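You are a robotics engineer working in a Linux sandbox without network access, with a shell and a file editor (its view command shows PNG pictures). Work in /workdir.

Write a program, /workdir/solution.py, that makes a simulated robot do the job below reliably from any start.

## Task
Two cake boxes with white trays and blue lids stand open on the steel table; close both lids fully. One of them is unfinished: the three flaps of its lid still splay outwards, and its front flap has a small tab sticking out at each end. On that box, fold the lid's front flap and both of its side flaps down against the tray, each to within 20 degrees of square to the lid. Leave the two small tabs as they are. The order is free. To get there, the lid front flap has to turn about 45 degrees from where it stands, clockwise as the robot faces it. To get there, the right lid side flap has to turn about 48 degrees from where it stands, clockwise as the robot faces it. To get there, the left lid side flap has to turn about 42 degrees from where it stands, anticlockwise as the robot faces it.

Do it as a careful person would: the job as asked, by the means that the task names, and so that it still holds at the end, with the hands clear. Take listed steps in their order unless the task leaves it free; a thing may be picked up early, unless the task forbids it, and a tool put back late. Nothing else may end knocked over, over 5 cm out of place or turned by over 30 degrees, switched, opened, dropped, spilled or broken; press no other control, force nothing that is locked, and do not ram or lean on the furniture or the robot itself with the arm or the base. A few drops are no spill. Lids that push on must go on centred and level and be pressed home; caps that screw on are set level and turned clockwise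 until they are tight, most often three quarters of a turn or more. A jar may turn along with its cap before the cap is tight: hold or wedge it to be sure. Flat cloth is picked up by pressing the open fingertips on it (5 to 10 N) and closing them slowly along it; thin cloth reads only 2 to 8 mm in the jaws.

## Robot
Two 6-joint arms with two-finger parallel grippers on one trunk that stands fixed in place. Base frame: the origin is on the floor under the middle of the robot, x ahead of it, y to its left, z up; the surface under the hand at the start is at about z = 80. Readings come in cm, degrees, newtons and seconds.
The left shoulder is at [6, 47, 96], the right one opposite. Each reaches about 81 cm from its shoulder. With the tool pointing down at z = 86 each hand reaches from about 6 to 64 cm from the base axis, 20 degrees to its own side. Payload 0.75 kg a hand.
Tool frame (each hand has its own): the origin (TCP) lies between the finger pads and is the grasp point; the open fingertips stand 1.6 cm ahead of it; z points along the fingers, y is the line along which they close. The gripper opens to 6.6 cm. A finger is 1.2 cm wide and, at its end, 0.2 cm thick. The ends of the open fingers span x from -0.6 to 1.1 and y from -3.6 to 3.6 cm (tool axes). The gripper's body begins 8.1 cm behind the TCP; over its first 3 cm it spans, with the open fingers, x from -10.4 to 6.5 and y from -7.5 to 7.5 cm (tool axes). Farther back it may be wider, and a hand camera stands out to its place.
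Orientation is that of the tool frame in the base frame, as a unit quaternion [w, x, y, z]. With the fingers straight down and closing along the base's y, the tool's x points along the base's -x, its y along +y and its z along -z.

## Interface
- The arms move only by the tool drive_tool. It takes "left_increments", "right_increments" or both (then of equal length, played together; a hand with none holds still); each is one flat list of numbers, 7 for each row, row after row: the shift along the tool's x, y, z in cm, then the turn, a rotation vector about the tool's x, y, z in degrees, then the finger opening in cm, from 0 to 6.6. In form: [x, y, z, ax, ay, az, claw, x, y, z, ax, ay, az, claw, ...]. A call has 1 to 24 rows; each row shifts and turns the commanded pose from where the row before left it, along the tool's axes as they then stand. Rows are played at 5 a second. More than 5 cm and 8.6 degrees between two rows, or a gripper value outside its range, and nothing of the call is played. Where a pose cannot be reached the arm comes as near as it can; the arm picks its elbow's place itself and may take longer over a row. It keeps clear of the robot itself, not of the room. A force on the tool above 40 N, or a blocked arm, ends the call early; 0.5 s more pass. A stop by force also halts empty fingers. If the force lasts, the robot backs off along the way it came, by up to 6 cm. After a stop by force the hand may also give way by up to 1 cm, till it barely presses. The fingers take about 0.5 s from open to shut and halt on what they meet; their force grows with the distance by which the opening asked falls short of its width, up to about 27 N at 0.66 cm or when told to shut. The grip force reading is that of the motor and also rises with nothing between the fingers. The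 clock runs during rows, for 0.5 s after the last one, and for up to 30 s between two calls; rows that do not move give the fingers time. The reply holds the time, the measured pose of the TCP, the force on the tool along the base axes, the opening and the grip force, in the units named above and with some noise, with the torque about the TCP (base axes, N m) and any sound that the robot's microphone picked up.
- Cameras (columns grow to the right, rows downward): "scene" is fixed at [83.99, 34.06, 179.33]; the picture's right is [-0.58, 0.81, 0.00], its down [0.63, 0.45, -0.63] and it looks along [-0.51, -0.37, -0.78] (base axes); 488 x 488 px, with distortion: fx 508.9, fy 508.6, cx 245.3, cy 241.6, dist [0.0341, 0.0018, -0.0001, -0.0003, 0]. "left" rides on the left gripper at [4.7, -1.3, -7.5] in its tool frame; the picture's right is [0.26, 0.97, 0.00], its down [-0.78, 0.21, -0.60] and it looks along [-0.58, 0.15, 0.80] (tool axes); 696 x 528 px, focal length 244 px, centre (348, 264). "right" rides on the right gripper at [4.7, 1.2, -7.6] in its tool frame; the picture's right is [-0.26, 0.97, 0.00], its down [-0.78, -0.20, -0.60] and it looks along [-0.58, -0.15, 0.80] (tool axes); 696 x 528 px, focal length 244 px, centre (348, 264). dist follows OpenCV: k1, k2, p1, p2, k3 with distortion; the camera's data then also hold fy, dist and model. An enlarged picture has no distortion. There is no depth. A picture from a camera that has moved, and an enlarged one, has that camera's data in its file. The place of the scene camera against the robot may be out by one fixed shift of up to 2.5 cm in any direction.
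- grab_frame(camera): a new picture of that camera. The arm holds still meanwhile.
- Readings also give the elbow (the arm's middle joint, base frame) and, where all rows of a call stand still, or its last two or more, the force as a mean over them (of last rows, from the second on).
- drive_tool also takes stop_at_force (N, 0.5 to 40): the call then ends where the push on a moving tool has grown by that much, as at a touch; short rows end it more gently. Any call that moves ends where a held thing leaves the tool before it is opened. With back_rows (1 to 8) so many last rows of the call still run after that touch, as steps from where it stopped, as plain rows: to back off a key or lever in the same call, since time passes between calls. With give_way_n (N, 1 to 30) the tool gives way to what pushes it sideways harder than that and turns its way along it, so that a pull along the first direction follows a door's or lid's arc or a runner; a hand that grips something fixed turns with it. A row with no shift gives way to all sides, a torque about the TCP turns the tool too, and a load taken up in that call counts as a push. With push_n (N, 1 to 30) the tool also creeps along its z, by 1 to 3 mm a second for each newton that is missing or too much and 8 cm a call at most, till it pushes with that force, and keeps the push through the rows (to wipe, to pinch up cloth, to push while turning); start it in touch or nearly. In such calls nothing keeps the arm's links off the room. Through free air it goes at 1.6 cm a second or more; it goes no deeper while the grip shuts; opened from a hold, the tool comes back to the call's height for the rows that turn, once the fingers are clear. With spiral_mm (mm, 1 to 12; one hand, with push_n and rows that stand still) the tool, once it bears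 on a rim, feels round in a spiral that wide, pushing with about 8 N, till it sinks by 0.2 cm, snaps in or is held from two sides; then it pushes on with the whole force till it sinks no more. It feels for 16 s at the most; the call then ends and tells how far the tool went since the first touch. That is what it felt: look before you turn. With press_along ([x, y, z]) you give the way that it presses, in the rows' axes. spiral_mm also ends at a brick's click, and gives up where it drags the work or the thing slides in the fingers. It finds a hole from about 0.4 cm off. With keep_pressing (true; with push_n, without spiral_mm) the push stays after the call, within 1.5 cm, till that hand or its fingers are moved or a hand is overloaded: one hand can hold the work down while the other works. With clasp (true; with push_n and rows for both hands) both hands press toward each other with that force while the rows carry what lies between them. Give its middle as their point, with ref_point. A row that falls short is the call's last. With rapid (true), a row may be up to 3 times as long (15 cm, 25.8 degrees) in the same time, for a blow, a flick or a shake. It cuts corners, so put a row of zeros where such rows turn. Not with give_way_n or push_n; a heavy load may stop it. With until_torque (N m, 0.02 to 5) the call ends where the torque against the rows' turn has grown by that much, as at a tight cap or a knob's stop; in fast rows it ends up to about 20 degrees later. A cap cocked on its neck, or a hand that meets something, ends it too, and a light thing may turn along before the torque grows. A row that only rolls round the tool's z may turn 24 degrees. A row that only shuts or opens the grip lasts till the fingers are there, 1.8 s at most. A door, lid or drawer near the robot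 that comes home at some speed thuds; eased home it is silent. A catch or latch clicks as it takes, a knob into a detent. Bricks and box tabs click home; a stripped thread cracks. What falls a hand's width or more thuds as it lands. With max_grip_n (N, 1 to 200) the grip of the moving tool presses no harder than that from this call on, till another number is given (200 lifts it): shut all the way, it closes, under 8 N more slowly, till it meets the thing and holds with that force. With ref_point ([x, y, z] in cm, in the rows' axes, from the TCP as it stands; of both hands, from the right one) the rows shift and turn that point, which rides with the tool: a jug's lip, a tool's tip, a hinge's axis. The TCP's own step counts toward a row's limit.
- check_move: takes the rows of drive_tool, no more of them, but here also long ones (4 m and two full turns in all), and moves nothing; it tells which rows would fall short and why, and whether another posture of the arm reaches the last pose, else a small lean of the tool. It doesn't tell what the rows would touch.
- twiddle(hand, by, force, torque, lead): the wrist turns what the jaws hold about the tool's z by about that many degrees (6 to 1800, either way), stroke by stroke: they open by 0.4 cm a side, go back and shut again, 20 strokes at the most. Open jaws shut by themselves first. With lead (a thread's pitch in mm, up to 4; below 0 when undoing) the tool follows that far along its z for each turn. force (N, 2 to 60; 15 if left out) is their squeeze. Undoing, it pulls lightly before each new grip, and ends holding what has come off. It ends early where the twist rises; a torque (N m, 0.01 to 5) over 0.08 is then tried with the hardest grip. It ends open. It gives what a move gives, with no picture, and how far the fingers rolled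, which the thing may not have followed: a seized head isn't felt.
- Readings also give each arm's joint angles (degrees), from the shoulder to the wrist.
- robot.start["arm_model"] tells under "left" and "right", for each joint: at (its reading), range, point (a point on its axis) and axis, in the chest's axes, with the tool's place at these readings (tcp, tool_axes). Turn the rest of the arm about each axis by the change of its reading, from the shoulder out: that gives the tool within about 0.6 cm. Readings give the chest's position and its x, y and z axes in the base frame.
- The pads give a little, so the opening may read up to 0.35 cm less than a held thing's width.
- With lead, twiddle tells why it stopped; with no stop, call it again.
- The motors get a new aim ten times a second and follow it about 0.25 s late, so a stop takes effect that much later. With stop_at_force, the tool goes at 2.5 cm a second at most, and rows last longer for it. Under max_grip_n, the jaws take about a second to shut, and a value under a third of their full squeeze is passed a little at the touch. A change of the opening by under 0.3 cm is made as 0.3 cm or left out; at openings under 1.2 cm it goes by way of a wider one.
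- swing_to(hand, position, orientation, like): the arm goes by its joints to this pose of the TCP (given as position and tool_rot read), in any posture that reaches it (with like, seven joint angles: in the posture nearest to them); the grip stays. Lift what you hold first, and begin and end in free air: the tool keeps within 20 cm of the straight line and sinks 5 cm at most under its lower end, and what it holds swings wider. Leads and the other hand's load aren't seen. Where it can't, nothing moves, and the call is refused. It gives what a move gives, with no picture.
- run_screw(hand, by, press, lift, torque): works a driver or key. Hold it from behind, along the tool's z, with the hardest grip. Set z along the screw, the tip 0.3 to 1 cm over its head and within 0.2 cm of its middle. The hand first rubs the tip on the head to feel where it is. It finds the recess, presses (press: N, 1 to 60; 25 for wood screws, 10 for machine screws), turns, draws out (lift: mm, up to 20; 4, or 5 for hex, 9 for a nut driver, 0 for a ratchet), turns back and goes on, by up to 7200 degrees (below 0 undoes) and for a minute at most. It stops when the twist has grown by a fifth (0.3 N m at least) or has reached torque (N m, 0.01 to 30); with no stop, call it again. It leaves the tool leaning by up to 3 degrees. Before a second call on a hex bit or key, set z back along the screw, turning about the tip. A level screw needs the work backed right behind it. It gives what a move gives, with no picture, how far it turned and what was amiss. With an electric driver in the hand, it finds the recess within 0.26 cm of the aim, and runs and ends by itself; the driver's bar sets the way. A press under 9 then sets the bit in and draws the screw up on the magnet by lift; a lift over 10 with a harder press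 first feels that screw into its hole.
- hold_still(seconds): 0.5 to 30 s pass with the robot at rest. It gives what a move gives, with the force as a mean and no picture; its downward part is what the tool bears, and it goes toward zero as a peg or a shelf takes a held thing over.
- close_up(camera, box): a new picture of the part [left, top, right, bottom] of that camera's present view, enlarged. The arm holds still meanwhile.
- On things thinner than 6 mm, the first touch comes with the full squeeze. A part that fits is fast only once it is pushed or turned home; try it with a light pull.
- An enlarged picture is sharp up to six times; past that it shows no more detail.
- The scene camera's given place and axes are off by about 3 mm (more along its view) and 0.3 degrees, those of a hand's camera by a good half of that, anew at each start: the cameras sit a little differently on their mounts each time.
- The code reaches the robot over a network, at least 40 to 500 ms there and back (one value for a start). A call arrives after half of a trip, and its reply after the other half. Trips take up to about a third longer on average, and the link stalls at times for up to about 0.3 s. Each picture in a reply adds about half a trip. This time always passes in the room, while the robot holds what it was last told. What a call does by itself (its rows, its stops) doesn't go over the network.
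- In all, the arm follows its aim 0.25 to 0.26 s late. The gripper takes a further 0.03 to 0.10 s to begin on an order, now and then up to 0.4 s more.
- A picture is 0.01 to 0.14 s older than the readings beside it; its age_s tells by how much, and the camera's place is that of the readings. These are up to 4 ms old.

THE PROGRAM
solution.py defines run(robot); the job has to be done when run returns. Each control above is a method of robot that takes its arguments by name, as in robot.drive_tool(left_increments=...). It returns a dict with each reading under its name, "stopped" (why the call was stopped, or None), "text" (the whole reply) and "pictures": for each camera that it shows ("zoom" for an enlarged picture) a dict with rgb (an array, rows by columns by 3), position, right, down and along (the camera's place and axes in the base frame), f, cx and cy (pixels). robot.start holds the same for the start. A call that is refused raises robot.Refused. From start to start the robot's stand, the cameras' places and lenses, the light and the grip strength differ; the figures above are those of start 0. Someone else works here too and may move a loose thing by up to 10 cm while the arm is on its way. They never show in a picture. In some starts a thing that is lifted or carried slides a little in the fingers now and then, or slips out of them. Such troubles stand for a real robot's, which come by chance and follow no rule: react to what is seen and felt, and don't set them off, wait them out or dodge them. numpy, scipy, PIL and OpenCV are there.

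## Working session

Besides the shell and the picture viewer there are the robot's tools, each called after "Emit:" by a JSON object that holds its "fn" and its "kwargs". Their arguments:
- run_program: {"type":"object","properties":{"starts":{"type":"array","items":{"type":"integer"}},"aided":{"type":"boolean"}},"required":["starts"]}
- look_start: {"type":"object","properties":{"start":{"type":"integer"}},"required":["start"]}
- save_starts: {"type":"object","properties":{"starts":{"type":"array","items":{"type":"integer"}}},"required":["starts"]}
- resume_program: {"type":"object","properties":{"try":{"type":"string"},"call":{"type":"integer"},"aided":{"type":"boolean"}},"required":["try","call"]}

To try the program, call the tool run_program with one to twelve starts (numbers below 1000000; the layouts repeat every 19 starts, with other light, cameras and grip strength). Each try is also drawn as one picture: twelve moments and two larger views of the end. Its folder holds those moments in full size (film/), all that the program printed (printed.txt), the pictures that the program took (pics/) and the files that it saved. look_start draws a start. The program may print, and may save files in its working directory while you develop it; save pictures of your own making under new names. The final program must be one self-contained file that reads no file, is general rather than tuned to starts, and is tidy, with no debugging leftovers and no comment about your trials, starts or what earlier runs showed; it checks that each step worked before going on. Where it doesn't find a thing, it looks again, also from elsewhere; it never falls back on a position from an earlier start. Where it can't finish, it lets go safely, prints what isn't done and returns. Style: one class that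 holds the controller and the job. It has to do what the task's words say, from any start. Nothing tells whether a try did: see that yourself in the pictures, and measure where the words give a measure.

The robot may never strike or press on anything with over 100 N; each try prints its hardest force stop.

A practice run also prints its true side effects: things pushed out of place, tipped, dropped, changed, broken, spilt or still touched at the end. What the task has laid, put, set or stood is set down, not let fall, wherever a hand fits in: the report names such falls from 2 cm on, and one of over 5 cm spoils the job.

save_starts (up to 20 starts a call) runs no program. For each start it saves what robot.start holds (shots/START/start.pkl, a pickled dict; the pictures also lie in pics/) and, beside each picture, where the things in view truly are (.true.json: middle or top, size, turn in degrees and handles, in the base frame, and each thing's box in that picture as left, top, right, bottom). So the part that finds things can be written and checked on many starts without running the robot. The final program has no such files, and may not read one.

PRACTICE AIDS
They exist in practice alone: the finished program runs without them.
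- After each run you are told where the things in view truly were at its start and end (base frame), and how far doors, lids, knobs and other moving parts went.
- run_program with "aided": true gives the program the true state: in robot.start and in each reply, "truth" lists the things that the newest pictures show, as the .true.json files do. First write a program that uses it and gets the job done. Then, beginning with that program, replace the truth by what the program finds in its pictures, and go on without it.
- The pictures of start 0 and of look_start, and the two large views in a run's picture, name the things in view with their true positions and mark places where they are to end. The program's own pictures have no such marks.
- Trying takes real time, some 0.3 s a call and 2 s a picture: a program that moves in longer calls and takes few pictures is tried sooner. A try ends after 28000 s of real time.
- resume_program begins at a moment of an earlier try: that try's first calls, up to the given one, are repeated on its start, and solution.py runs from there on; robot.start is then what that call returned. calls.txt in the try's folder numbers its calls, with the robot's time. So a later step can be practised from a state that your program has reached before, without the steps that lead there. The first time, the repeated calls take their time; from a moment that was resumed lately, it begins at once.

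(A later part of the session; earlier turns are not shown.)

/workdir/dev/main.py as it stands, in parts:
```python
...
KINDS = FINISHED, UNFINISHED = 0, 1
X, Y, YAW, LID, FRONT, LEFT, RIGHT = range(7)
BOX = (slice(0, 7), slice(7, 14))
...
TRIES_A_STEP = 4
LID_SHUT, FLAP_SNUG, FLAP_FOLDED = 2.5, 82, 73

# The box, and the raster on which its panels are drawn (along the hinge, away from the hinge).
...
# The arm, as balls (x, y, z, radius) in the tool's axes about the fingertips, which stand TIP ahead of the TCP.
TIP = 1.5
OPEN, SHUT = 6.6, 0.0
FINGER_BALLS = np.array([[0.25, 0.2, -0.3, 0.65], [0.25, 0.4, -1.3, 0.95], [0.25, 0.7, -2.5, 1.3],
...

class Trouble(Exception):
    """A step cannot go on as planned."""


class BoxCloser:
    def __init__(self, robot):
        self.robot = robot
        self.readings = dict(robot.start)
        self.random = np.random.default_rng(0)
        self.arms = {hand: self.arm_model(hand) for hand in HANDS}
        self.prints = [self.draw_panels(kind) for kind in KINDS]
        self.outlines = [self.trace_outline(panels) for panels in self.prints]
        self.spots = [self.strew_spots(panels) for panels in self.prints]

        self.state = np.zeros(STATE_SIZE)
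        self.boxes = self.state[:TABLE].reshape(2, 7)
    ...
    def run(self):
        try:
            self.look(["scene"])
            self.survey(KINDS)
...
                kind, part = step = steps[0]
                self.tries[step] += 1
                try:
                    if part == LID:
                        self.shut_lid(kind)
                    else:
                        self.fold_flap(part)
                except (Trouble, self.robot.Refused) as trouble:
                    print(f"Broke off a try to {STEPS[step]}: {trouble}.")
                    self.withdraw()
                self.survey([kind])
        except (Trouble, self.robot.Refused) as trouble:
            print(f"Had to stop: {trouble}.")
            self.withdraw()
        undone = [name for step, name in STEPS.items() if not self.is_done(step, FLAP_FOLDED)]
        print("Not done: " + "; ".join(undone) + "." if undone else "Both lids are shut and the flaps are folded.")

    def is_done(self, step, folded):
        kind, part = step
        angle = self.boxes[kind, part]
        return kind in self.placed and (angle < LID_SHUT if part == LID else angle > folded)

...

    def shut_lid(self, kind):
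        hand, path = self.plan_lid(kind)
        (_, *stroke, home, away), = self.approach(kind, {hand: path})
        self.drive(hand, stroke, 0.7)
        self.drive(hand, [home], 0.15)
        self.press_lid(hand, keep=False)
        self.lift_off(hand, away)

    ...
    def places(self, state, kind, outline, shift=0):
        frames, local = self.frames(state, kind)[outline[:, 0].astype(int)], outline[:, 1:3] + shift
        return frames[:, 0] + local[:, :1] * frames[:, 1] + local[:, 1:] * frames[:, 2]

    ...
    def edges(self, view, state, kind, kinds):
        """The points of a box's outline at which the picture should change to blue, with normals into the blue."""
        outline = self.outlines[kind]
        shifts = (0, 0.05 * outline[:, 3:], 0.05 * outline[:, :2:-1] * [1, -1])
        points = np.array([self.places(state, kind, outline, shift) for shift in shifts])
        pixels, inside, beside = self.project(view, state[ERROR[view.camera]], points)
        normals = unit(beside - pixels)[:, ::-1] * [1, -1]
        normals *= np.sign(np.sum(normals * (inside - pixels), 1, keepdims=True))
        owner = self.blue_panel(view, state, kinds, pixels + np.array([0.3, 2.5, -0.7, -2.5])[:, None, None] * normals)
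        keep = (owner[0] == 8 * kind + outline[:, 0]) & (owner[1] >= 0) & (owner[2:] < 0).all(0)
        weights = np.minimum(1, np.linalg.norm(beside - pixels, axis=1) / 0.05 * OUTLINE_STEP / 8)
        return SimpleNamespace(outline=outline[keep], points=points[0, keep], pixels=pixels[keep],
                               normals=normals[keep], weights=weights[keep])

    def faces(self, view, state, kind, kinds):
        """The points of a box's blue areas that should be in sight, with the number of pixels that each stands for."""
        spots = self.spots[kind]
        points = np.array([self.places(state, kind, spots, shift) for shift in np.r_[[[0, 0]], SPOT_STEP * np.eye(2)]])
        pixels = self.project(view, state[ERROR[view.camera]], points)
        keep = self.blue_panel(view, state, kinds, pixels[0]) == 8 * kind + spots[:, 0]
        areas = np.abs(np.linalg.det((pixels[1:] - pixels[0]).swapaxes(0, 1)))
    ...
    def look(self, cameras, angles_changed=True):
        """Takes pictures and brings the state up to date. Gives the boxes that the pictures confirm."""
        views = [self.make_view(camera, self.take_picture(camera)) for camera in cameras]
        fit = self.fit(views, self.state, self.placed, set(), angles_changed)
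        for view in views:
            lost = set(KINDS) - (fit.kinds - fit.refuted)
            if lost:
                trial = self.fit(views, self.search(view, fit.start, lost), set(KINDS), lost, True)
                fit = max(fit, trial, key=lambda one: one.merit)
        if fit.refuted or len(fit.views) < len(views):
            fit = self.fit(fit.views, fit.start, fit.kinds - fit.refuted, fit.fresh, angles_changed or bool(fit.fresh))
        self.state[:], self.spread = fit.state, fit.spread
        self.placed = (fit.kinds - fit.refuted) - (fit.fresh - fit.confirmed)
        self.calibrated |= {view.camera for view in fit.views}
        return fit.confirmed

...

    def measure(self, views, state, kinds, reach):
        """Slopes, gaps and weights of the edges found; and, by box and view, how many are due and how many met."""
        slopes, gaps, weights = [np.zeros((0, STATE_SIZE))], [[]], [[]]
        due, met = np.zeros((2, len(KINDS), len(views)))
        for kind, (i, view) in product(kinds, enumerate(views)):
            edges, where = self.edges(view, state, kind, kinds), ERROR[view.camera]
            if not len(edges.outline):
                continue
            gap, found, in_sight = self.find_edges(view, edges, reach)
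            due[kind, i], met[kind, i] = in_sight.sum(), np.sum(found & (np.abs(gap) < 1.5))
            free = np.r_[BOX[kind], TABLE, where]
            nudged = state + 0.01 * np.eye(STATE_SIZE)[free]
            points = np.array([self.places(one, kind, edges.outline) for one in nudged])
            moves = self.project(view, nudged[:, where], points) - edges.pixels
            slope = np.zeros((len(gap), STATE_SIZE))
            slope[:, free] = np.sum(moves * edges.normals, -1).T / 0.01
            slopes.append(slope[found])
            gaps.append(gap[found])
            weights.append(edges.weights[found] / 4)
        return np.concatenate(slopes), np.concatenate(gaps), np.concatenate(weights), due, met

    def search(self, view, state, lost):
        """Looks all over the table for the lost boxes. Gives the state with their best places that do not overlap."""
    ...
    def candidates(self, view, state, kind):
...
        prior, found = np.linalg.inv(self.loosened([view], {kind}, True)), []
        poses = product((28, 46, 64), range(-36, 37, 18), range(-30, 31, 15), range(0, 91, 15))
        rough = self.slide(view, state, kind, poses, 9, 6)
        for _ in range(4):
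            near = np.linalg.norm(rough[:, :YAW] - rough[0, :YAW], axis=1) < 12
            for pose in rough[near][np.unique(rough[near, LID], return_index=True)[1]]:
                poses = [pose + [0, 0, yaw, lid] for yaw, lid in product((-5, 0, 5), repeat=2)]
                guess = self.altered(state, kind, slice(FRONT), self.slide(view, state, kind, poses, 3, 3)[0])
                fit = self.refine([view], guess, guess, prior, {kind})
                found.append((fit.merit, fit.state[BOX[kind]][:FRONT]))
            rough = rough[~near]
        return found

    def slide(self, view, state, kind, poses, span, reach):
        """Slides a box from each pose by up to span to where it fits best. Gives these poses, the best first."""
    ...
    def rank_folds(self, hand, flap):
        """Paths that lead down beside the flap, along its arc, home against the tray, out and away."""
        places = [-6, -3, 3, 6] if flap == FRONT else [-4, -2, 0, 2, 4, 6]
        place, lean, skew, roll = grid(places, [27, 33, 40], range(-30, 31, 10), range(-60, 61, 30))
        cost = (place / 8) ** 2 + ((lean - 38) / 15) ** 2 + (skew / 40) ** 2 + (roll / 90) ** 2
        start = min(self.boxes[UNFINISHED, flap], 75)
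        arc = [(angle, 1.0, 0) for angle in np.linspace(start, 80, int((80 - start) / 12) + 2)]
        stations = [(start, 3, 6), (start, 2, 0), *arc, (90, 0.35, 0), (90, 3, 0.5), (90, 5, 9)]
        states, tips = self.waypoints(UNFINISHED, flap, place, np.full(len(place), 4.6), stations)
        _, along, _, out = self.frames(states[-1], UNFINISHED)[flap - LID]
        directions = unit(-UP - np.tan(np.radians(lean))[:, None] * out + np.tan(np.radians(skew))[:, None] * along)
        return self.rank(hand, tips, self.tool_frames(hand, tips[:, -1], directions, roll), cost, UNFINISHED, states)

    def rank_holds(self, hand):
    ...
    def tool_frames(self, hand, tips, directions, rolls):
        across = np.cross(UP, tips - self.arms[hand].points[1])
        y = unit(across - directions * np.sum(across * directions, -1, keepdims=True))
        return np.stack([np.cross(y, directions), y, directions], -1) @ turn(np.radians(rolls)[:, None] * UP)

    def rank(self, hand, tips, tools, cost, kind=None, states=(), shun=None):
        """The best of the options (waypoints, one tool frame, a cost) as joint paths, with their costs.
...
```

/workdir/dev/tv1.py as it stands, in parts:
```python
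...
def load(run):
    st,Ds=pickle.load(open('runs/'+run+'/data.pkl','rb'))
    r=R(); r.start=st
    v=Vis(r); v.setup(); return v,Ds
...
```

View /workdir/dev/o/t.png

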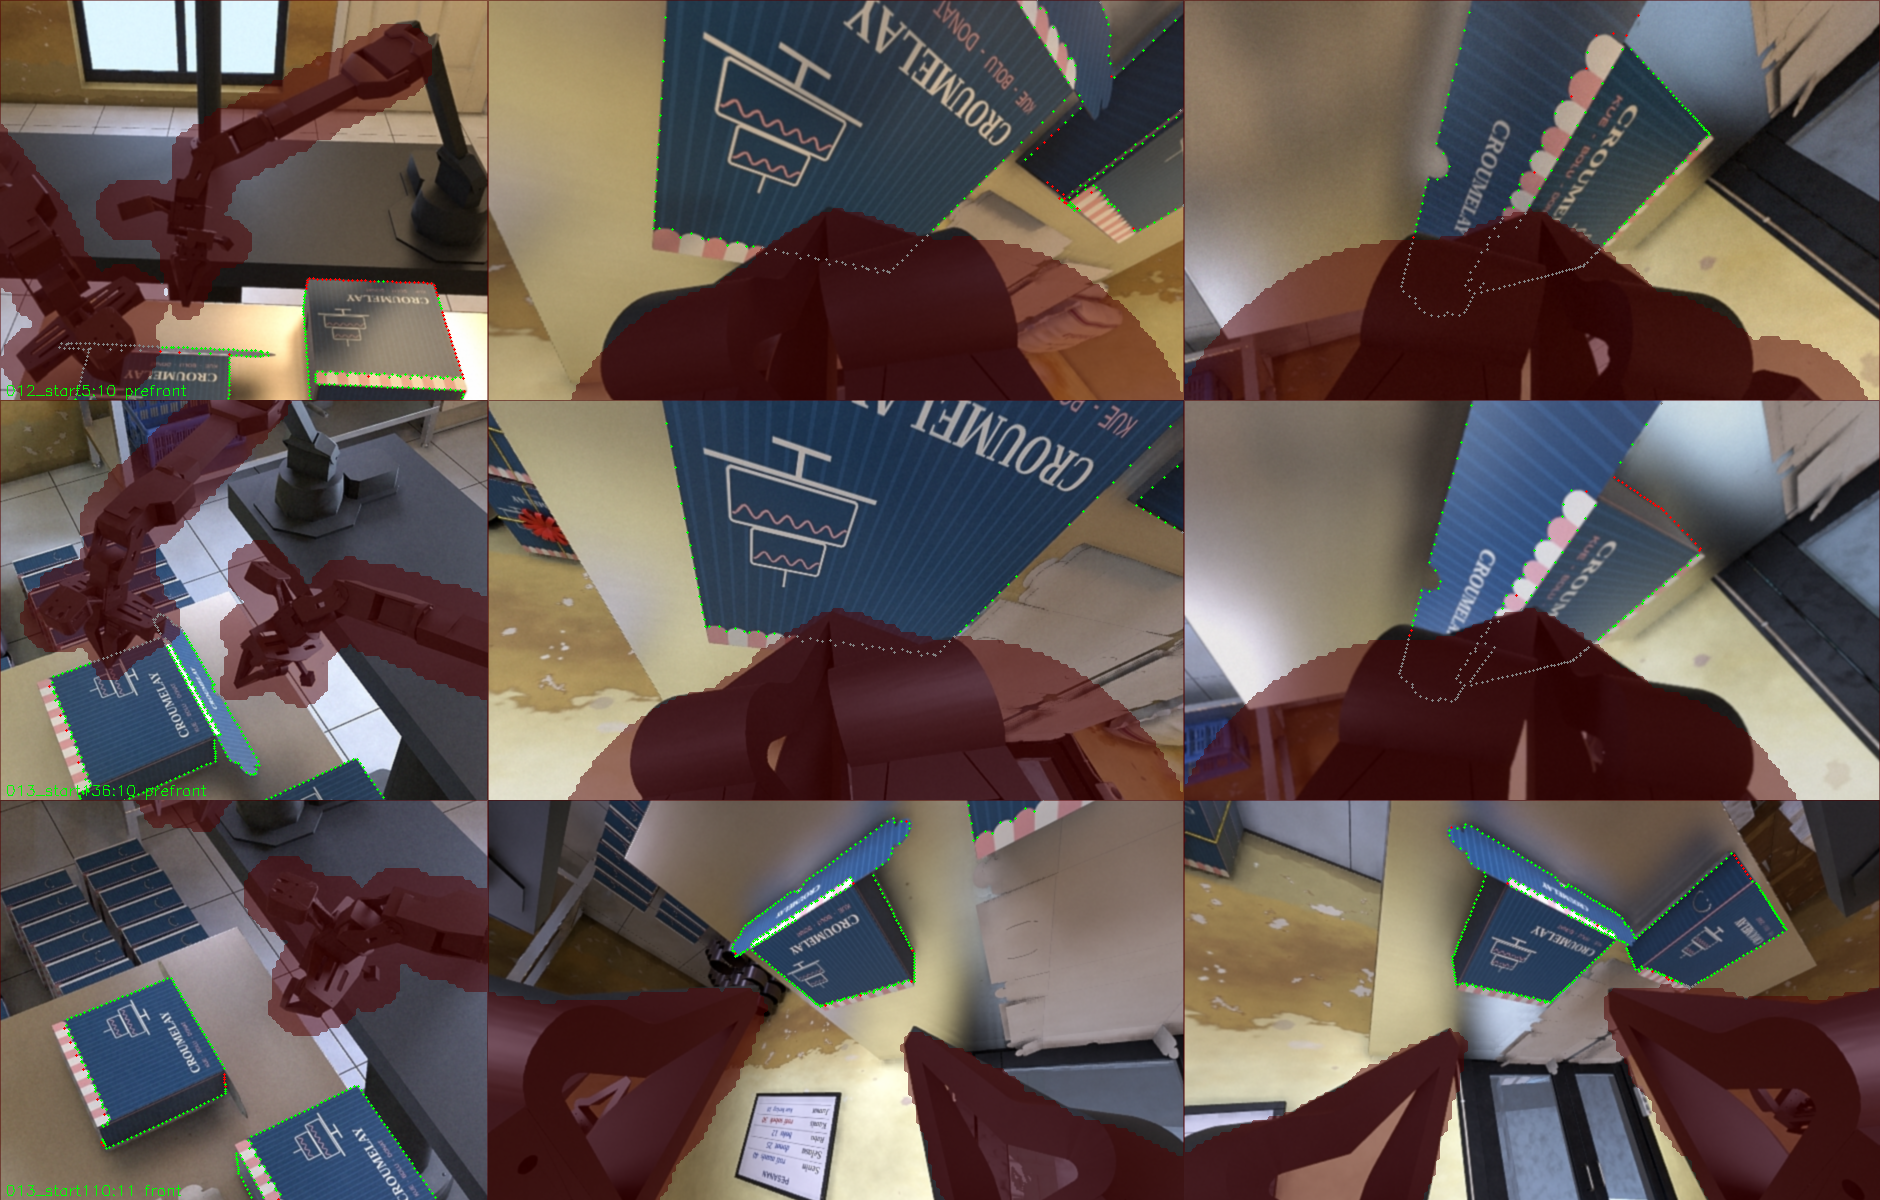

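```bash
cd /workdir && cp dev/main.py dev/main_b.py && python - <<'E'
s=open('dev/main.py').read()
def rep(a,b,n=1):
    global s
    assert s.count(a)==n,(s.count(a),a)
    s=s.replace(a,b)
rep('''class Trouble(Exception):
    """A step cannot go on as planned."""


class BoxCloser:
''','''class BoxCloser:
    """The job, with the sight and the motion that it needs. A step that cannot go on raises RuntimeError."""

''')
s=s.replace("Trouble","RuntimeError")
rep("LID_SHUT, FLAP_SNUG, FLAP_FOLDED = 2.5, 82, 73\n","""# Degrees that a lid and a flap may fall short by: to be left alone, and to count as done.
SNUG, DONE = (2, 8), (4, 17)
""")
rep("while steps := [step for step in self.open_steps(FLAP_SNUG) if self.tries[step] < TRIES_A_STEP]:","while steps := self.open_steps():")
rep("if not self.is_done(step, FLAP_FOLDED)]","if not self.is_within(step, DONE)]")
a=s.index("    def is_done(self"); b=s.index("    def shut_lid(self")
s=s[:a]+'''    def is_within(self, step, slack):
        kind, part = step
        angle = self.boxes[kind, part]
        return kind in self.placed and (angle < slack[0] if part == LID else angle > 90 - slack[1])

    def open_steps(self):
        """The steps that are left and can be taken now: flaps are folded against the tray, so only on a shut lid."""
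        return [(kind, part) for (kind, part), tries in self.tries.items()
                if tries < TRIES_A_STEP and not self.is_within((kind, part), SNUG)
                and (part == LID or self.is_within((kind, LID), DONE))]

'''+s[b:]
a=s.index("        fit = self.fit(views, self.state, self.placed"); b=s.index("        self.calibrated |=")
s=s[:a]+'''        fit = self.fit(views, self.state, self.placed, set(), angles_changed)
        for view in views:
            if lost := set(KINDS) - fit.kinds | fit.doubted:
                trial = self.fit(views, self.search(view, fit.start, lost), set(KINDS), lost | fit.fresh, True)
                fit = trial if trial.merit > fit.merit + 10 else fit
        found = fit.kinds - fit.refuted - (fit.fresh - fit.confirmed)
        if found != fit.kinds or len(fit.views) < len(views):
            fit = self.fit(fit.views, fit.start, found, fit.fresh, angles_changed or bool(fit.fresh))
        for kind in set(KINDS) - found:
            fit.state[BOX[kind]] = self.boxes[kind]
        self.state[:], self.spread, self.placed = fit.state, fit.spread, found
'''+s[b:]
a=s.index("        return SimpleNamespace(\n            state=state, spread"); b=s.index("    def measure(self")
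s=s[:a]+'''        return SimpleNamespace(
            state=state, spread=np.linalg.inv(information), due=due, met=met,
            merit=met.sum() - 0.5 * due.sum() - 0.5 * (state - mean) @ prior @ (state - mean),
            views=[view for i, view in enumerate(views) if met[:, i].sum() > max(20, 0.62 * due[:, i].sum())],
            confirmed={kind for kind in kinds if met[kind].sum() > max(40, 0.62 * due[kind].sum())},
            doubted={kind for kind in kinds if np.any(met[kind] < 0.62 * due[kind] - 10)},
            refuted={kind for kind in kinds if met[kind].sum() < 0.5 * due[kind].sum() - 10})

'''+s[b:]
rep('''        """Merits and poses (place, turn and lid angle) of a box at the likeliest places."""''','''        """Merits and poses (place, turn and lid angle) of a box near its last place and at the likeliest others."""''')
rep('''        rough = self.slide(view, state, kind, poses, 9, 6)
        for _ in range(4):''','''        rough = np.vstack([self.boxes[kind, :FRONT], self.slide(view, state, kind, poses, 9, 6)])
        for _ in range(5):''')
rep("(90, 0.35, 0), (90, 3, 0.5)","(90, 0.15 - 0.15 * self.tries[UNFINISHED, flap], 0), (90, 3, 0.5)")
rep('''        return self.rank(hand, tips, self.tool_frames(hand, tips[:, -1], directions, roll), cost, UNFINISHED, states)
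''','''        tools = self.tool_frames(hand, tips[:, -1], directions, roll)
        tips += FINGER_HALF * np.abs(tools[:, None, :, 0] @ out)[..., None] * out
        return self.rank(hand, tips, tools, cost, UNFINISHED, states)
''')
rep("TIP = 1.5\n","TIP, FINGER_HALF = 1.5, 0.6\n")
rep("arc = [(angle, 1.0, 0) for angle","arc = [(angle, 0.7, 0) for angle")
open('dev/main.py','w').write(s)
E
export OMP_NUM_THREADS=1; (python dev/tm.py 013_start101 013_start126 013_start120 > /tmp/a.txt & python dev/tm.py 013_start110 013_start136 013_start109 012_start5 > /tmp/b.txt; wait); cat /tmp/a.txt /tmp/b.txt
```

```text
BAD 101 10 prefront [-8.5  5.3  0. ] {0} 3 [-0.  0.  0. -0.] [-8.5  5.3 -0.1 -0.3 -0.1  0.3 -7.8] [9.8 9.9] [97] [0] 8s
BAD 101 11 front    [ 2.  -6.7 -0. ] {0} 5 [ 0.  -0.   0.   0.1] [  2.   -6.7   0.6  -0.  -39.1  -0.2   5.1] [7.  6.9] [96 88] [0 0] 22s
BAD 120 3 lidA     [-0.9 -4.4 -0. ] {0, 1} 1 [ 0.1 -1.9 -0.   0.8] [ 0.1 -0.2  0.2 -0.4 -0.  -0.5  0.1] [2.  1.9] [59 66 67] [88 97 94] 1s
BAD 136 10 prefront [-5.4 -4.4  0. ] {0, 1} 2 [-0.  -0.   0.  -0.1] [ -0.   -0.   -0.    0.1   0.4  -0.3 -19. ] [0. 0.] [ 99 100   0] [ 98 100  72] 9s
BAD 5 4 prelidB  [0.  4.5 0. ] {0, 1} 2 [ 0.  -0.   0.   9.6] [ 0.  -0.   0.  -0.1 -0.5 -0.4  0.3] [0.] [77 33] [94 98] 8s
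```

```bash
cd /workdir && cat > dev/fault.py <<'E'


class Fault(Dev):
    def __init__(self, robot):
        super().__init__(robot)
        p = robot.start['pictures']['scene']['position']
        self.mode = min(MODES, key=lambda m: np.linalg.norm(np.array(m[0]) - p))[1]; print('MODE', self.mode)
        self.rs = np.random.default_rng(int(p[0] * 10)); self.hit = set()
    def take_picture(self, c):
        p = super().take_picture(c)
        if self.mode == 'blind' and c == 'scene': p['rgb'] = p['rgb'] * 0 + 100
        return p
    def shove(self, step):
        if self.mode == 'move' and self.tries[step] == 1 and step[1] in (LID, RIGHT):
            a = self.rs.uniform(0, 7); m = self.rs.uniform(3, 9); self.boxes[step[0], :2] += m * np.cos(a), m * np.sin(a); print('shove', np.array([m * np.cos(a), m * np.sin(a)]))
    def shut_lid(self, kind):
        self.shove((kind, LID)); super().shut_lid(kind)
    def fold_flap(self, flap):
        self.shove((1, flap)); super().fold_flap(flap)
    def drive(self, hand, path, step, **k):
        if self.mode == 'stop' and self.step not in self.hit and step in (0.15, 0.7):
            self.hit.add(self.step); arm = self.arms[hand]
            if step == 0.7: super().drive(hand, path[:len(path) // 2], step, **k)
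            raise RuntimeError('fake stop')
        super().drive(hand, path, step, **k)


def run(robot):
    Fault(robot).run()
E
python - <<'E'
import pickle
m={102:'move',104:'blind',103:'stop',114:'move'}
M=[(list(map(float,pickle.load(open(f'/workdir/shots/{n}/start.pkl','rb'))['pictures']['scene']['position'])),v) for n,v in m.items()]
open('/workdir/solution.py','w').write(open('/workdir/dev/main.py').read()+open('/workdir/dev/wrap.py').read()+f'\nMODES={M}\n'+open('/workdir/dev/fault.py').read())
E
python -c "import solution"
```

```text
(no output)
```

Emit:
{"fn": "run_program", "kwargs": {"starts": [102,104,103,114], "aided": true}}

```text
start 102: the program ran to its end; ended at 283 s after 151 calls; force stops 0; side effects: none; picture: runs/014_start102/film.png
truly, at the start (base frame, cm): box lid middle [38.0, 24.0, 97.5], turned to 59.6 degrees (shut 0.0, open 110.0); lid middle [53.6, -8.0, 93.8], turned to 53.1 degrees (shut 90.0, open 0.0); lid front flap middle [42.2, -8.0, 99.1], turned to 45.0 degrees (shut 90.0, open 0.0); right lid side flap middle [52.2, -20.7, 92.0], turned to 42.0 degrees (shut 90.0, open 0.0); left lid side flap middle [52.1, 4.4, 91.8], turned to 48.0 degrees (shut 90.0, open 0.0); left lid tab middle [42.1, 5.1, 99.1], turned to 0.0 degrees (shut 90.0, open 0.0); right lid tab middle [42.1, -21.1, 99.1], turned to 0.0 degrees (shut 90.0, open 0.0); front wall flap middle [42.2, -8.0, 83.9], turned to 90.0 degrees (shut 90.0, open 0.0); cake box middle [36.0, 24.0, 84.0], turned -90.0 degrees; front right tab middle [45.6, -17.7, 83.9], turned to 90.0 degrees (shut 90.0, open 0.0); front left tab middle [45.6, 1.7, 83.9], turned to 90.0 degrees (shut 90.0, open 0.0); right wall flap middle [52.0,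 -17.8, 83.9], turned to 90.0 degrees (shut 90.0, open 0.0); left wall flap middle [52.0, 1.8, 83.9], turned to 90.0 degrees (shut 90.0, open 0.0); half folded box middle [52.0, -8.0, 80.0], turned -90.0 degrees; front right tab middle [53.3, 16.7, 80.0], turned to 0.0 degrees (shut 90.0, open 0.0); front right tab middle [53.4, 17.8, 80.1], turned to 0.0 degrees (shut 90.0, open 0.0)
truly, at the end (base frame, cm): box lid middle [33.7, 24.0, 86.1], turned to -0.0 degrees (shut 0.0, open 110.0); lid middle [51.7, -8.0, 87.9], turned to 89.9 degrees (shut 90.0, open 0.0); lid front flap middle [41.4, -7.9, 84.4], turned to 84.5 degrees (shut 90.0, open 0.0); right lid side flap middle [51.6, -17.9, 84.5], turned to 92.0 degrees (shut 90.0, open 0.0); left lid side flap middle [51.7, 2.1, 84.5], turned to 91.2 degrees (shut 90.0, open 0.0); left lid tab middle [41.5, 5.2, 84.4], turned to 0.1 degrees (shut 90.0, open 0.0); right lid tab middle [41.4, -21.0, 84.4], turned to 0.1 degrees (shut 90.0, open 0.0); cake box middle [36.0, 24.0, 84.0], turned -90.0 degrees; left wall flap middle [52.0, 1.8, 83.9], turned to 90.0 degrees (shut 90.0, open 0.0); right wall flap middle [51.9, -17.8, 83.9], turned to 90.0 degrees (shut 90.0, open 0.0); front right tab middle [53.3, 16.7, 80.0], turned to 0.0 degrees (shut 90.0, open 0.0); front right tab middle [53.4, 17.8, 80.1], turned to 0.0 degrees (shut 90.0, open 0.0); front wall flap middle [53.4, 30.9, 80.1], turned to 0.0 degrees (shut 90.0, open 0.0); back wall flap middle [61.7, -8.0, 84.0], turned to 90.4 degrees (shut 90.0, open 0.0)
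truly, parts that move: box lid turns from 0 (shut) to 110 (open) degrees: 59.6 at the start, -0 to 59.6 on the way, -0 at the end; lid turns from 90 (shut) to 0 (open) degrees: 53.1 at the start, 53.1 to 89.9 on the way, 89.9 at the end; lid front flap turns from 90 (shut) to 0 (open) degrees: 45 at the start, 45 to 84.5 on the way, 84.5 at the end; right lid side flap turns from 90 (shut) to 0 (open) degrees: 42 at the start, 42 to 92 on the way, 92 at the end; left lid side flap turns from 90 (shut) to 0 (open) degrees: 48 at the start, 48 to 91.2 on the way, 91.2 at the end; left lid tab turns from 90 (shut) to 0 (open) degrees: 0 at the start, 0 to 0.1 on the way, 0.1 at the end; right lid tab turns from 90 (shut) to 0 (open) degrees: 0 at the start, 0 to 0.1 on the way, 0.1 at the end; front wall flap turns from 90 (shut) to 0 (open) degrees: 90 at the start, 0 to 90 on the way, 0 at the end
 | true 59.6 [51.9 -8.   0.  36.  45.  48.  42. ] [0.0, 0.0]
first    t25 2 1 [93 97 91] [-0.2 -0.2 -0.1  0.5] [-0.4 -0.1 -0.1  0.6  0.6 -1.4  0.2] | true 59.6 [51.9 -8.   0.  36.  45.  48.  42. ] [0.0, 0.0]
shove [7.4 4. ]
prelidA  t34 2 2 [89 89] [-0.2 -0.4 -0.2  0.4] [-0.4 -0.2 -0.2 -0.  -0.4  0.1 -0.5]
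Broke off a try to shut the finished box's lid: the box has been moved.
The left hand could not back out fully: the left hand was stopped (out of reach).
lidA     t48 2 1 [93 95 96] [-0.2 -0.4 -0.1  0.4] [-0.4 -0.3 -0.2  0.5  0.4 -1.  -0.1] | true 59.6 [51.9 -8.   0.  36.  45.  48.  42. ] [0.0, 0.0]
prelidA  t54 2 1 [93 93] [-0.2 -0.4 -0.1  0.3] [-0.4 -0.3 -0.2  0.4  0.1 -1.  -0.2]
lidA     t77 2 1 [91 95 94] [-0.2 -0.4 -0.1  0.5] [-0.4 -0.3 -0.1  0.4  0.4 -0.7 -0.1] | true -0.0 [51.9 -8.   0.  36.  45.  48.  42. ] [0.0, 0.0]
shove [ 4. -6.]
prelidB  t83 2 2 [ 94 100] [-0.1 -0.3 -0.2 -0.1] [-0.2 -0.1 -0.2  0.6 -0.6 -0.1 -0.3]
Broke off a try to shut the unfinished box's lid: the box has been moved.
lidB     t101 2 1 [91 95 94] [-0.  -0.2 -0.2  0. ] [-0.2 -0.2 -0.1  0.1  0.7 -1.1 -0. ] | true -0.0 [51.9 -8.   0.  36.  45.  48.  42. ] [0.0, 0.0]
prelidB  t108 2 1 [95 96] [ 0.1 -0.2 -0.2 -0. ] [-0.1 -0.1 -0.1  0.4  0.4 -1.1 -0.3]
lidB     t129 2 1 [96 97 93] [ 0.1 -0.2 -0.2 -0. ] [ 0.  -0.  -0.1  0.3 -0.5 -2.  -0.1] | true -0.0 [51.9 -8.   0.  -0.4 45.  48.  42. ] [0.0, 0.0]
preleft  t142 2 1 [95 95 97] [ 0.1 -0.2  0.   0. ] [-0.  -0.  -0.2  0.4 -0.2 -2.3  0.2]
left     t168 2 1 [96 95 92] [ 0.2 -0.2 -0.2 -0.1] [ 0.1 -0.1  0.   0.1 -0.9 -0.6 -0.4] | true -0.0 [51.8 -8.   0.  -0.4 45.1 91.2 42.1] [0.0, 0.0]
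shove [2.7 1.7]
preright t180 2 2 [94 96 98] [ 0.2 -0.2 -0.2 -0.1] [ 0.1 -0.   0.   0.1 -0.1  0.2 -1. ]
Broke off a try to fold the right side flap: the box has been moved.
right    t199 2 1 [95 95 92] [ 0.2 -0.2 -0.2 -0.3] [ 0.1 -0.1  0.   0.  -0.9 -0.6 -0.3] | true -0.0 [51.8 -8.   0.  -0.4 45.1 91.2 42.1] [0.0, 0.0]
preright t213 2 1 [94 97 97] [ 0.3 -0.2 -0.2 -0.2] [ 0.2 -0.1 -0.1  0.1 -0.2 -0.5 -0.5]
right    t240 2 1 [95 95 82] [ 0.3 -0.2 -0.2 -0.3] [ 0.2 -0.1 -0.2  0.  -1.  -0.5 -0.9] | true -0.0 [51.8 -8.   0.  -0.5 45.1 91.2 92. ] [0.1, 0.1]
prefront t252 2 1 [95 90 91] [ 0.3 -0.2 -0.2 -0.3] [ 0.2  0.  -0.3  0.3 -0.8 -0.2 -0.8]
front    t282 2 1 [93 96 93] [ 0.3 -0.2 -0.2 -0.3] [ 0.2 -0.1 -0.3  0.4 -0.2 -0.7 -0.2] | true -0.0 [51.9 -8.   0.  -0.8 84.5 91.2 92. ] [0.1, 0.1]
Both lids are shut and the flaps are folded.
max F 31.5 calls 103 t 282.0

start 104: the program ran to its end; ended at 182 s after 29 calls; force stops 0; side effects: none; picture: runs/014_start104/film.png
truly, at the start (base frame, cm): box lid middle [43.0, 19.0, 97.5], turned to 59.6 degrees (shut 0.0, open 110.0); lid middle [58.6, -13.0, 93.8], turned to 53.1 degrees (shut 90.0, open 0.0); lid front flap middle [47.2, -13.0, 99.1], turned to 45.0 degrees (shut 90.0, open 0.0); right lid side flap middle [57.2, -25.7, 92.0], turned to 42.0 degrees (shut 90.0, open 0.0); left lid side flap middle [57.1, -0.6, 91.8], turned to 48.0 degrees (shut 90.0, open 0.0); right lid tab middle [47.1, -26.1, 99.1], turned to 0.0 degrees (shut 90.0, open 0.0); left lid tab middle [47.1, 0.1, 99.1], turned to 0.0 degrees (shut 90.0, open 0.0); front wall flap middle [47.2, -13.0, 83.9], turned to 90.0 degrees (shut 90.0, open 0.0); cake box middle [41.0, 19.0, 84.0], turned -90.0 degrees;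 front right tab middle [50.6, -22.7, 83.9], turned to 90.0 degrees (shut 90.0, open 0.0); right wall flap middle [57.0, -22.8, 83.9], turned to 90.0 degrees (shut 90.0, open 0.0); left wall flap middle [57.0, -3.2, 83.9], turned to 90.0 degrees (shut 90.0, open 0.0); half folded box middle [57.0, -13.0, 80.0], turned -90.0 degrees
truly, at the end (base frame, cm): box lid middle [43.0, 19.0, 97.5], turned to 59.6 degrees (shut 0.0, open 110.0); lid middle [58.6, -13.0, 93.8], turned to 53.1 degrees (shut 90.0, open 0.0); lid front flap middle [47.2, -13.0, 99.1], turned to 45.0 degrees (shut 90.0, open 0.0); right lid side flap middle [57.2, -25.7, 92.0], turned to 42.0 degrees (shut 90.0, open 0.0); left lid side flap middle [57.1, -0.6, 91.8], turned to 48.0 degrees (shut 90.0, open 0.0); right lid tab middle [47.1, -26.1, 99.1], turned to 0.0 degrees (shut 90.0, open 0.0); front right tab middle [50.6, -22.7, 83.9], turned to 90.0 degrees (shut 90.0, open 0.0); left lid tab middle [47.1, 0.1, 99.1], turned to 0.0 degrees (shut 90.0, open 0.0); right wall flap middle [57.0, -22.8, 83.9], turned to 90.0 degrees (shut 90.0, open 0.0); front wall flap middle [47.2, -13.0, 83.9], turned to 90.0 degrees (shut 90.0, open 0.0)
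truly, parts that move: box lid turns from 0 (shut) to 110 (open) degrees: 59.6 at the start, 59.6 to 59.6 on the way, 59.6 at the end; lid turns from 90 (shut) to 0 (open) degrees: 53.1 at the start, 53.1 to 53.1 on the way, 53.1 at the end; lid front flap turns from 90 (shut) to 0 (open) degrees: 45 at the start, 45 to 45 on the way, 45 at the end; right lid side flap turns from 90 (shut) to 0 (open) degrees: 42 at the start, 42 to 42 on the way, 42 at the end; left lid side flap turns from 90 (shut) to 0 (open) degrees: 48 at the start, 48 to 48 on the way, 48 at the end; right lid tab turns from 90 (shut) to 0 (open) degrees: 0 at the start, 0 to 0 on the way, 0 at the end; left lid tab turns from 90 (shut) to 0 (open) degrees: 0 at the start, 0 to 0 on the way, 0 at the end; front wall flap turns from 90 (shut) to 0 (open) degrees: 90 at the start, 90 to 90 on the way, 90 at the end
MODE blind
first    t0 0 3 [] [-41.  -19.    0.  -59.6] [-56.9  13.    0.  -36.    0.    0.    0. ] | true 59.6 [ 56.9 -13.    0.   36.   45.   48.   42. ] [0.0, 0.0]
first    t20 0 5 [] [-41.  -19.    0.  -59.6] [-56.9  13.    0.  -36.    0.    0.    0. ] | true 59.6 [ 56.9 -13.    0.   36.   45.   48.   42. ] [0.0, 0.0]
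first    t58 0 5 [] [-41.  -19.    0.  -59.6] [-56.9  13.    0.  -36.    0.    0.    0. ] | true 59.6 [ 56.9 -13.    0.   36.   45.   48.   42. ] [0.0, 0.0]
The right hand looks from where it is: the right hand was stopped (out of reach).
first    t102 0 5 [] [-41.  -19.    0.  -59.6] [-56.9  13.    0.  -36.    0.    0.    0. ] | true 59.6 [ 56.9 -13.    0.   36.   45.   48.   42. ] [0.0, 0.0]
first    t143 0 5 [] [-41.  -19.    0.  -59.6] [-56.9  13.    0.  -36.    0.    0.    0. ] | true 59.6 [ 56.9 -13.    0.   36.   45.   48.   42. ] [0.0, 0.0]
first    t180 0 5 [] [-41.  -19.    0.  -59.6] [-56.9  13.    0.  -36.    0.    0.    0. ] | true 59.6 [ 56.9 -13.    0.   36.   45.   48.   42. ] [0.0, 0.0]
Had to stop: a box is nowhere to be seen.
Not done: shut the finished box's lid; shut the unfinished box's lid; fold the left side flap; fold the right side flap; fold the front flap.
max F 23.8 calls 13 t 180.3

start 103: the program ran to its end; ended at 406 s after 207 calls; force stops 0; side effects: none; picture: runs/014_start103/film.png
truly, at the start (base frame, cm): box lid middle [38.0, 29.0, 97.5], turned to 59.6 degrees (shut 0.0, open 110.0); lid middle [53.6, -3.0, 93.8], turned to 53.1 degrees (shut 90.0, open 0.0); lid front flap middle [42.2, -3.0, 99.1], turned to 45.0 degrees (shut 90.0, open 0.0); right lid side flap middle [52.2, -15.7, 92.0], turned to 42.0 degrees (shut 90.0, open 0.0); left lid side flap middle [52.1, 9.4, 91.8], turned to 48.0 degrees (shut 90.0, open 0.0); right lid tab middle [42.1, -16.1, 99.1], turned to 0.0 degrees (shut 90.0, open 0.0); left lid tab middle [42.1, 10.1, 99.1], turned to 0.0 degrees (shut 90.0, open 0.0); front wall flap middle [42.2, -3.0, 83.9], turned to 90.0 degrees (shut 90.0, open 0.0); front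 right tab middle [45.6, -12.7, 83.9], turned to 90.0 degrees (shut 90.0, open 0.0); cake box middle [36.0, 29.0, 84.0], turned -90.0 degrees; right wall flap middle [52.0, -12.8, 83.9], turned to 90.0 degrees (shut 90.0, open 0.0); left wall flap middle [52.0, 6.8, 83.9], turned to 90.0 degrees (shut 90.0, open 0.0); half folded box middle [52.0, -3.0, 80.0], turned -90.0 degrees
truly, at the end (base frame, cm): box lid middle [33.7, 29.0, 86.1], turned to -0.0 degrees (shut 0.0, open 110.0); lid middle [51.1, -3.0, 87.9], turned to 89.7 degrees (shut 90.0, open 0.0); lid front flap middle [41.0, -3.0, 84.4], turned to 88.0 degrees (shut 90.0, open 0.0); right lid side flap middle [51.0, -13.0, 84.5], turned to 91.6 degrees (shut 90.0, open 0.0); left lid side flap middle [51.1, 7.1, 84.5], turned to 90.2 degrees (shut 90.0, open 0.0); left lid tab middle [41.1, 10.1, 84.4], turned to 0.1 degrees (shut 90.0, open 0.0); right lid tab middle [41.0, -16.0, 84.4], turned to 0.1 degrees (shut 90.0, open 0.0); cake box middle [36.0, 29.0, 84.0], turned -90.0 degrees; left wall flap middle [51.4, 6.8, 83.9], turned to 90.0 degrees (shut 90.0, open 0.0); right wall flap middle [51.3, -12.8, 83.9], turned to 90.0 degrees (shut 90.0, open 0.0); front right tab middle [53.3, 21.7, 80.0], turned to 0.0 degrees (shut 90.0, open 0.0); front right tab middle [53.4, 22.8, 80.1], turned to 0.0 degrees (shut 90.0, open 0.0); front right tab middle [53.4, 23.6, 80.1], turned to 0.0 degrees (shut 90.0, open 0.0); front wall flap middle [53.4, 35.9, 80.1], turned to 0.0 degrees (shut 90.0, open 0.0)
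truly, parts that move: box lid turns from 0 (shut) to 110 (open) degrees: 59.6 at the start, -0 to 59.6 on the way, -0 at the end; lid turns from 90 (shut) to 0 (open) degrees: 53.1 at the start, 53.1 to 89.7 on the way, 89.7 at the end; lid front flap turns from 90 (shut) to 0 (open) degrees: 45 at the start, 45 to 88 on the way, 88 at the end; right lid side flap turns from 90 (shut) to 0 (open) degrees: 42 at the start, 42 to 91.6 on the way, 91.6 at the end; left lid side flap turns from 90 (shut) to 0 (open) degrees: 48 at the start, 48 to 90.2 on the way, 90.2 at the end; right lid tab turns from 90 (shut) to 0 (open) degrees: 0 at the start, 0 to 0.1 on the way, 0.1 at the end; left lid tab turns from 90 (shut) to 0 (open) degrees: 0 at the start, 0 to 0.1 on the way, 0.1 at the end; front wall flap turns from 90 (shut) to 0 (open) degrees: 90 at the start, 0 to 90 on the way, 0 at the end
 0.3  0.3  0.5  0.9 -0.3  0.2] | true 39.6 [51.9 -3.   0.  36.  45.  48.  42. ] [0.0, 0.0]
prelidA  t57 2 1 [93 98] [-1.   0.1  0.3  0.3] [-1.   0.3  0.2  0.3  0.8 -0.4  0.1]
lidA     t81 2 1 [86 96 93] [-1.   0.1  0.3  0.3] [-1.   0.3  0.2  0.3  1.  -0.3  0.1] | true -0.0 [51.9 -3.   0.  36.  45.  48.  42. ] [0.0, 0.0]
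prelidB  t89 2 1 [87 97] [-0.9  0.2  0.2  0.3] [-0.9  0.4  0.3  0.7  0.4 -0.1  0.1]
Broke off a try to shut the unfinished box's lid: fake stop.
lidB     t105 2 1 [91 95 94] [-0.8  0.2  0.2  0.4] [-0.8  0.4  0.1  0.4 -0.9 -0.4  0.2] | true -0.0 [51.9 -3.   0.  26.9 45.  48.  42. ] [0.0, 0.0]
prelidB  t112 2 1 [90 97] [-0.8  0.3  0.2  0.3] [-0.7  0.5  0.2  0.4 -0.8 -0.1 -0.1]
lidB     t133 2 1 [89 96 94] [-0.7  0.3  0.1  0.1] [-0.6  0.4  0.3  0.4 -0.2 -1.4  1. ] | true -0.0 [51.8 -3.1  0.  -0.4 45.  48.  42. ] [0.0, 0.0]
preleft  t146 2 4 [93 60 93] [-0.6  0.3  0.1  0. ] [-0.6  0.5  0.3  0.4  0.  -0.5  0.1]
Broke off a try to fold the left side flap: fake stop.
left     t189 2 1 [89 97 95] [-0.7  0.3  0.2  0.4] [-0.5  0.5  0.3  0.2 -0.6 -0.6 -0.3] | true -0.0 [51.5 -3.3  0.  -0.4 45.1 70.8 42.1] [0.0, 0.0]
preleft  t203 2 1 [76 97 89] [-0.5  0.3  0.2  0.2] [-0.5  0.6  0.3  0.4 -0.1 -0.2 -0. ]
left     t233 2 1 [90 97 95] [-0.7  0.3  0.2  0.3] [-0.6  0.6  0.   0.2 -0.6 -0.3 -0.2] | true -0.0 [51.5 -3.4  0.6 -0.5 45.1 90.2 42.1] [0.1, 0.1]
preright t247 2 1 [88 92 89] [-0.7  0.3  0.1  0.1] [-0.6  0.6  0.   0.4 -0.  -0.4 -0.1]
Broke off a try to fold the right side flap: fake stop.
right    t273 2 1 [90 96 86] [-0.7  0.3  0.2  0.2] [-0.5  0.6  0.   0.2 -0.8 -0.2  0.3] | true -0.0 [51.3 -3.2  0.6 -0.5 45.2 90.2 72. ] [0.1, 0.1]
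preright t289 2 1 [87 93 92] [-0.7  0.3  0.1  0.1] [-0.5  0.6 -0.   0.4 -0.1 -0.2 -0.2]
right    t319 2 1 [89 96 92] [-0.7  0.3  0.2  0.3] [-0.6  0.5  0.3  0.2 -0.7 -0.2 -0.3] | true -0.0 [51.3 -3.   0.  -0.6 45.2 90.2 91.6] [0.1, 0.1]
prefront t334 2 1 [84 95 90] [-0.6  0.3  0.1  0.1] [-0.5  0.5  0.3  0.6 -0.1 -0.3 -0.2]
Broke off a try to fold the front flap: fake stop.
front    t361 2 1 [87 96 94] [-0.6  0.3  0.1  0.3] [-0.6  0.5  0.5  0.2 -0.1 -0.2 -0.4] | true -0.0 [51.2 -3.1 -0.6 -0.5 71.4 90.2 91.6] [0.1, 0.1]
prefront t377 2 1 [86 97 91] [-0.6  0.3  0.1  0.2] [-0.6  0.5  0.4  0.5  0.  -0.3 -0.5]
front    t405 2 1 [87 95 94] [-0.6  0.4  0.1  0.1] [-0.5  0.5  0.5  0.2 -0.2 -0.3 -0.1] | true -0.0 [51.2 -3.  -0.6 -0.6 88.  90.2 91.6] [0.1, 0.1]
Both lids are shut and the flaps are folded.
max F 35.7 calls 147 t 405.0

start 114: the program ran to its end; ended at 377 s after 158 calls; force stops 1, the hardest at 40 N; side effects: none; picture: runs/014_start114/film.png
truly, at the start (base frame, cm): box lid middle [43.0, 19.0, 97.5], turned to 59.6 degrees (shut 0.0, open 110.0); lid middle [58.6, -13.0, 93.8], turned to 53.1 degrees (shut 90.0, open 0.0); lid front flap middle [47.2, -13.0, 99.1], turned to 45.0 degrees (shut 90.0, open 0.0); right lid side flap middle [57.2, -25.7, 92.0], turned to 42.0 degrees (shut 90.0, open 0.0); left lid side flap middle [57.1, -0.6, 91.8], turned to 48.0 degrees (shut 90.0, open 0.0); right lid tab middle [47.1, -26.1, 99.1], turned to 0.0 degrees (shut 90.0, open 0.0); left lid tab middle [47.1, 0.1, 99.1], turned to 0.0 degrees (shut 90.0, open 0.0); cake box middle [41.0, 19.0, 84.0], turned -90.0 degrees; front wall flap middle [47.2, -13.0, 83.9], turned to 90.0 degrees (shut 90.0, open 0.0); front right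 tab middle [50.6, -22.7, 83.9], turned to 90.0 degrees (shut 90.0, open 0.0); right wall flap middle [57.0, -22.8, 83.9], turned to 90.0 degrees (shut 90.0, open 0.0); left wall flap middle [57.0, -3.2, 83.9], turned to 90.0 degrees (shut 90.0, open 0.0); half folded box middle [57.0, -13.0, 80.0], turned -90.0 degrees
truly, at the end (base frame, cm): box lid middle [38.7, 19.0, 86.1], turned to -0.0 degrees (shut 0.0, open 110.0); lid middle [56.7, -13.0, 87.9], turned to 89.8 degrees (shut 90.0, open 0.0); lid front flap middle [46.8, -13.0, 84.4], turned to 90.1 degrees (shut 90.0, open 0.0); right lid side flap middle [56.7, -23.1, 84.5], turned to 90.3 degrees (shut 90.0, open 0.0); left lid side flap middle [56.7, -2.9, 84.5], turned to 88.8 degrees (shut 90.0, open 0.0); right lid tab middle [46.8, -26.1, 84.4], turned to 0.1 degrees (shut 90.0, open 0.0); left lid tab middle [46.8, 0.1, 84.4], turned to 0.1 degrees (shut 90.0, open 0.0); cake box middle [41.1, 19.0, 84.0], turned -90.0 degrees; front wall flap middle [47.2, -13.0, 83.9], turned to 90.4 degrees (shut 90.0, open 0.0); left wall flap middle [57.0, -3.2, 83.9], turned to 90.0 degrees (shut 90.0, open 0.0); right wall flap middle [56.9, -22.8, 83.9], turned to 90.0 degrees (shut 90.0, open 0.0); front right tab middle [58.3, 11.7, 80.0], turned to 0.0 degrees (shut 90.0, open 0.0); front right tab middle [58.4, 12.8, 80.1], turned to 0.0 degrees (shut 90.0, open 0.0); front wall flap middle [58.4, 25.9, 80.1], turned to 0.0 degrees (shut 90.0, open 0.0); back wall flap middle [66.7, -13.0, 84.0], turned to 90.5 degrees (shut 90.0, open 0.0)
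truly, parts that move: box lid turns from 0 (shut) to 110 (open) degrees: 59.6 at the start, -0 to 59.6 on the way, -0 at the end; lid turns from 90 (shut) to 0 (open) degrees: 53.1 at the start, 53.1 to 89.9 on the way, 89.8 at the end; lid front flap turns from 90 (shut) to 0 (open) degrees: 45 at the start, 45 to 90.1 on the way, 90.1 at the end; right lid side flap turns from 90 (shut) to 0 (open) degrees: 42 at the start, 42 to 90.3 on the way, 90.3 at the end; left lid side flap turns from 90 (shut) to 0 (open) degrees: 48 at the start, 48 to 88.8 on the way, 88.8 at the end; right lid tab turns from 90 (shut) to 0 (open) degrees: 0 at the start, 0 to 0.1 on the way, 0.1 at the end; left lid tab turns from 90 (shut) to 0 (open) degrees: 0 at the start, 0 to 0.1 on the way, 0.1 at the end; front wall flap turns from 90 (shut) to 0 (open) degrees: 90 at the start, 0 to 90.1 on the way, 0 at the end
irst    t22 2 1 [92 94 95] [-0.5 -0.3  0.3  0.7] [-0.3 -0.1  0.3  0.6  0.4 -1.6  0.1] | true 59.6 [ 56.9 -13.    0.   36.   45.   48.   42. ] [0.0, 0.0]
shove [6.8 1.5]
prelidA  t32 2 2 [91 89] [ 0.4 -0.6  0.2  1.1] [ 0.5 -0.3  0.3  0.4 -0.1 -0.2 -0.6]
Broke off a try to shut the finished box's lid: the box has been moved.
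lidA     t53 2 1 [93 91 95] [ 0.5 -0.6  0.3  0.5] [ 0.6 -0.4  0.3  0.5  0.3 -1.5 -0. ] | true 59.6 [ 56.9 -13.    0.   36.   45.   48.   42. ] [0.0, 0.0]
prelidA  t64 2 1 [90 98] [ 0.6 -0.7  0.4  0.7] [ 0.7 -0.4  0.3  0.4  0.1 -1.5 -0.1]
lidA     t93 2 1 [85 89 94] [ 0.6 -0.7  0.3  0.4] [ 0.7 -0.4  0.4  0.3  0.2 -1.2 -0.1] | true -0.0 [ 56.9 -13.    0.   36.   45.   48.   42. ] [0.0, 0.0]
shove [3.  6.7]
Broke off a try to shut the unfinished box's lid: the right hand was stopped (stopped in row 1 (right hand): the force on the tool passed its limit at 40 N (the readings are from after the stop); the commanded pose is now the measured one).
lidB     t117 2 2 [88 95 95] [ 0.7 -0.5  0.3  0.1] [ 0.8 -0.2  0.5  0.5  0.5 -1.3  0.1] | true -0.0 [ 56.9 -13.    0.   36.   45.   48.   42. ] [0.0, 0.0]
prelidB  t134 2 1 [88 98] [ 0.6 -0.5  0.3  0. ] [ 0.8 -0.2  0.4  0.2  0.2 -1.4  0.1]
lidB     t163 2 1 [89 96 94] [ 0.6 -0.5  0.3  0. ] [ 0.8 -0.2  0.5  0.4 -0.5 -1.3 -0.3] | true -0.0 [ 56.9 -13.    0.   -0.5  45.   48.   42. ] [0.0, 0.0]
preleft  t183 2 1 [82 97 97] [ 0.6 -0.5  0.5 -0.1] [ 0.8 -0.2  0.4  0.5 -0.2 -0.5 -0.1]
left     t221 2 1 [88 94 92] [ 0.6 -0.5  0.3 -0.1] [ 0.8 -0.2  0.5  0.4 -0.8 -1.1 -0.7] | true -0.0 [ 56.9 -13.    0.   -0.6  45.1  88.8  42.1] [0.0, 0.0]
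shove [4.2 2.2]
preright t237 2 2 [88 98 93] [ 0.5 -0.5  0.3 -0.1] [ 0.7 -0.2  0.4  0.5  0.  -0.4 -0.3]
Broke off a try to fold the right side flap: the box has been moved.
right    t263 2 1 [89 94 92] [ 0.5 -0.4  0.3 -0.1] [ 0.7 -0.2  0.5  0.3 -0.8 -0.9 -0.7] | true -0.0 [ 56.9 -13.    0.   -0.6  45.1  88.8  42.1] [0.0, 0.0]
preright t281 2 1 [85 87 94] [ 0.5 -0.4  0.3 -0.1] [ 0.7 -0.2  0.4  0.3 -0.4 -0.5 -0.6]
right    t320 2 1 [88 94 88] [ 0.5 -0.4  0.3 -0.1] [ 0.7 -0.2  0.6  0.4 -0.8 -1.  -0.7] | true -0.0 [ 56.9 -12.9   0.   -0.6  45.2  88.8  90.3] [0.1, 0.1]
prefront t337 2 1 [84 96 75] [ 0.5 -0.4  0.3 -0.1] [ 0.7 -0.2  0.5  0.4 -0.4 -1.  -0.6]
front    t374 2 1 [84 94 95] [ 0.5 -0.4  0.3 -0.1] [ 0.7 -0.2  0.2  0.5  0.1 -1.2 -0.6] | true -0.0 [ 56.9 -13.    0.   -0.7  90.1  88.8  90.3] [0.1, 0.1]
Both lids are shut and the flaps are folded.
max F 36.7 calls 112 t 374.0
```

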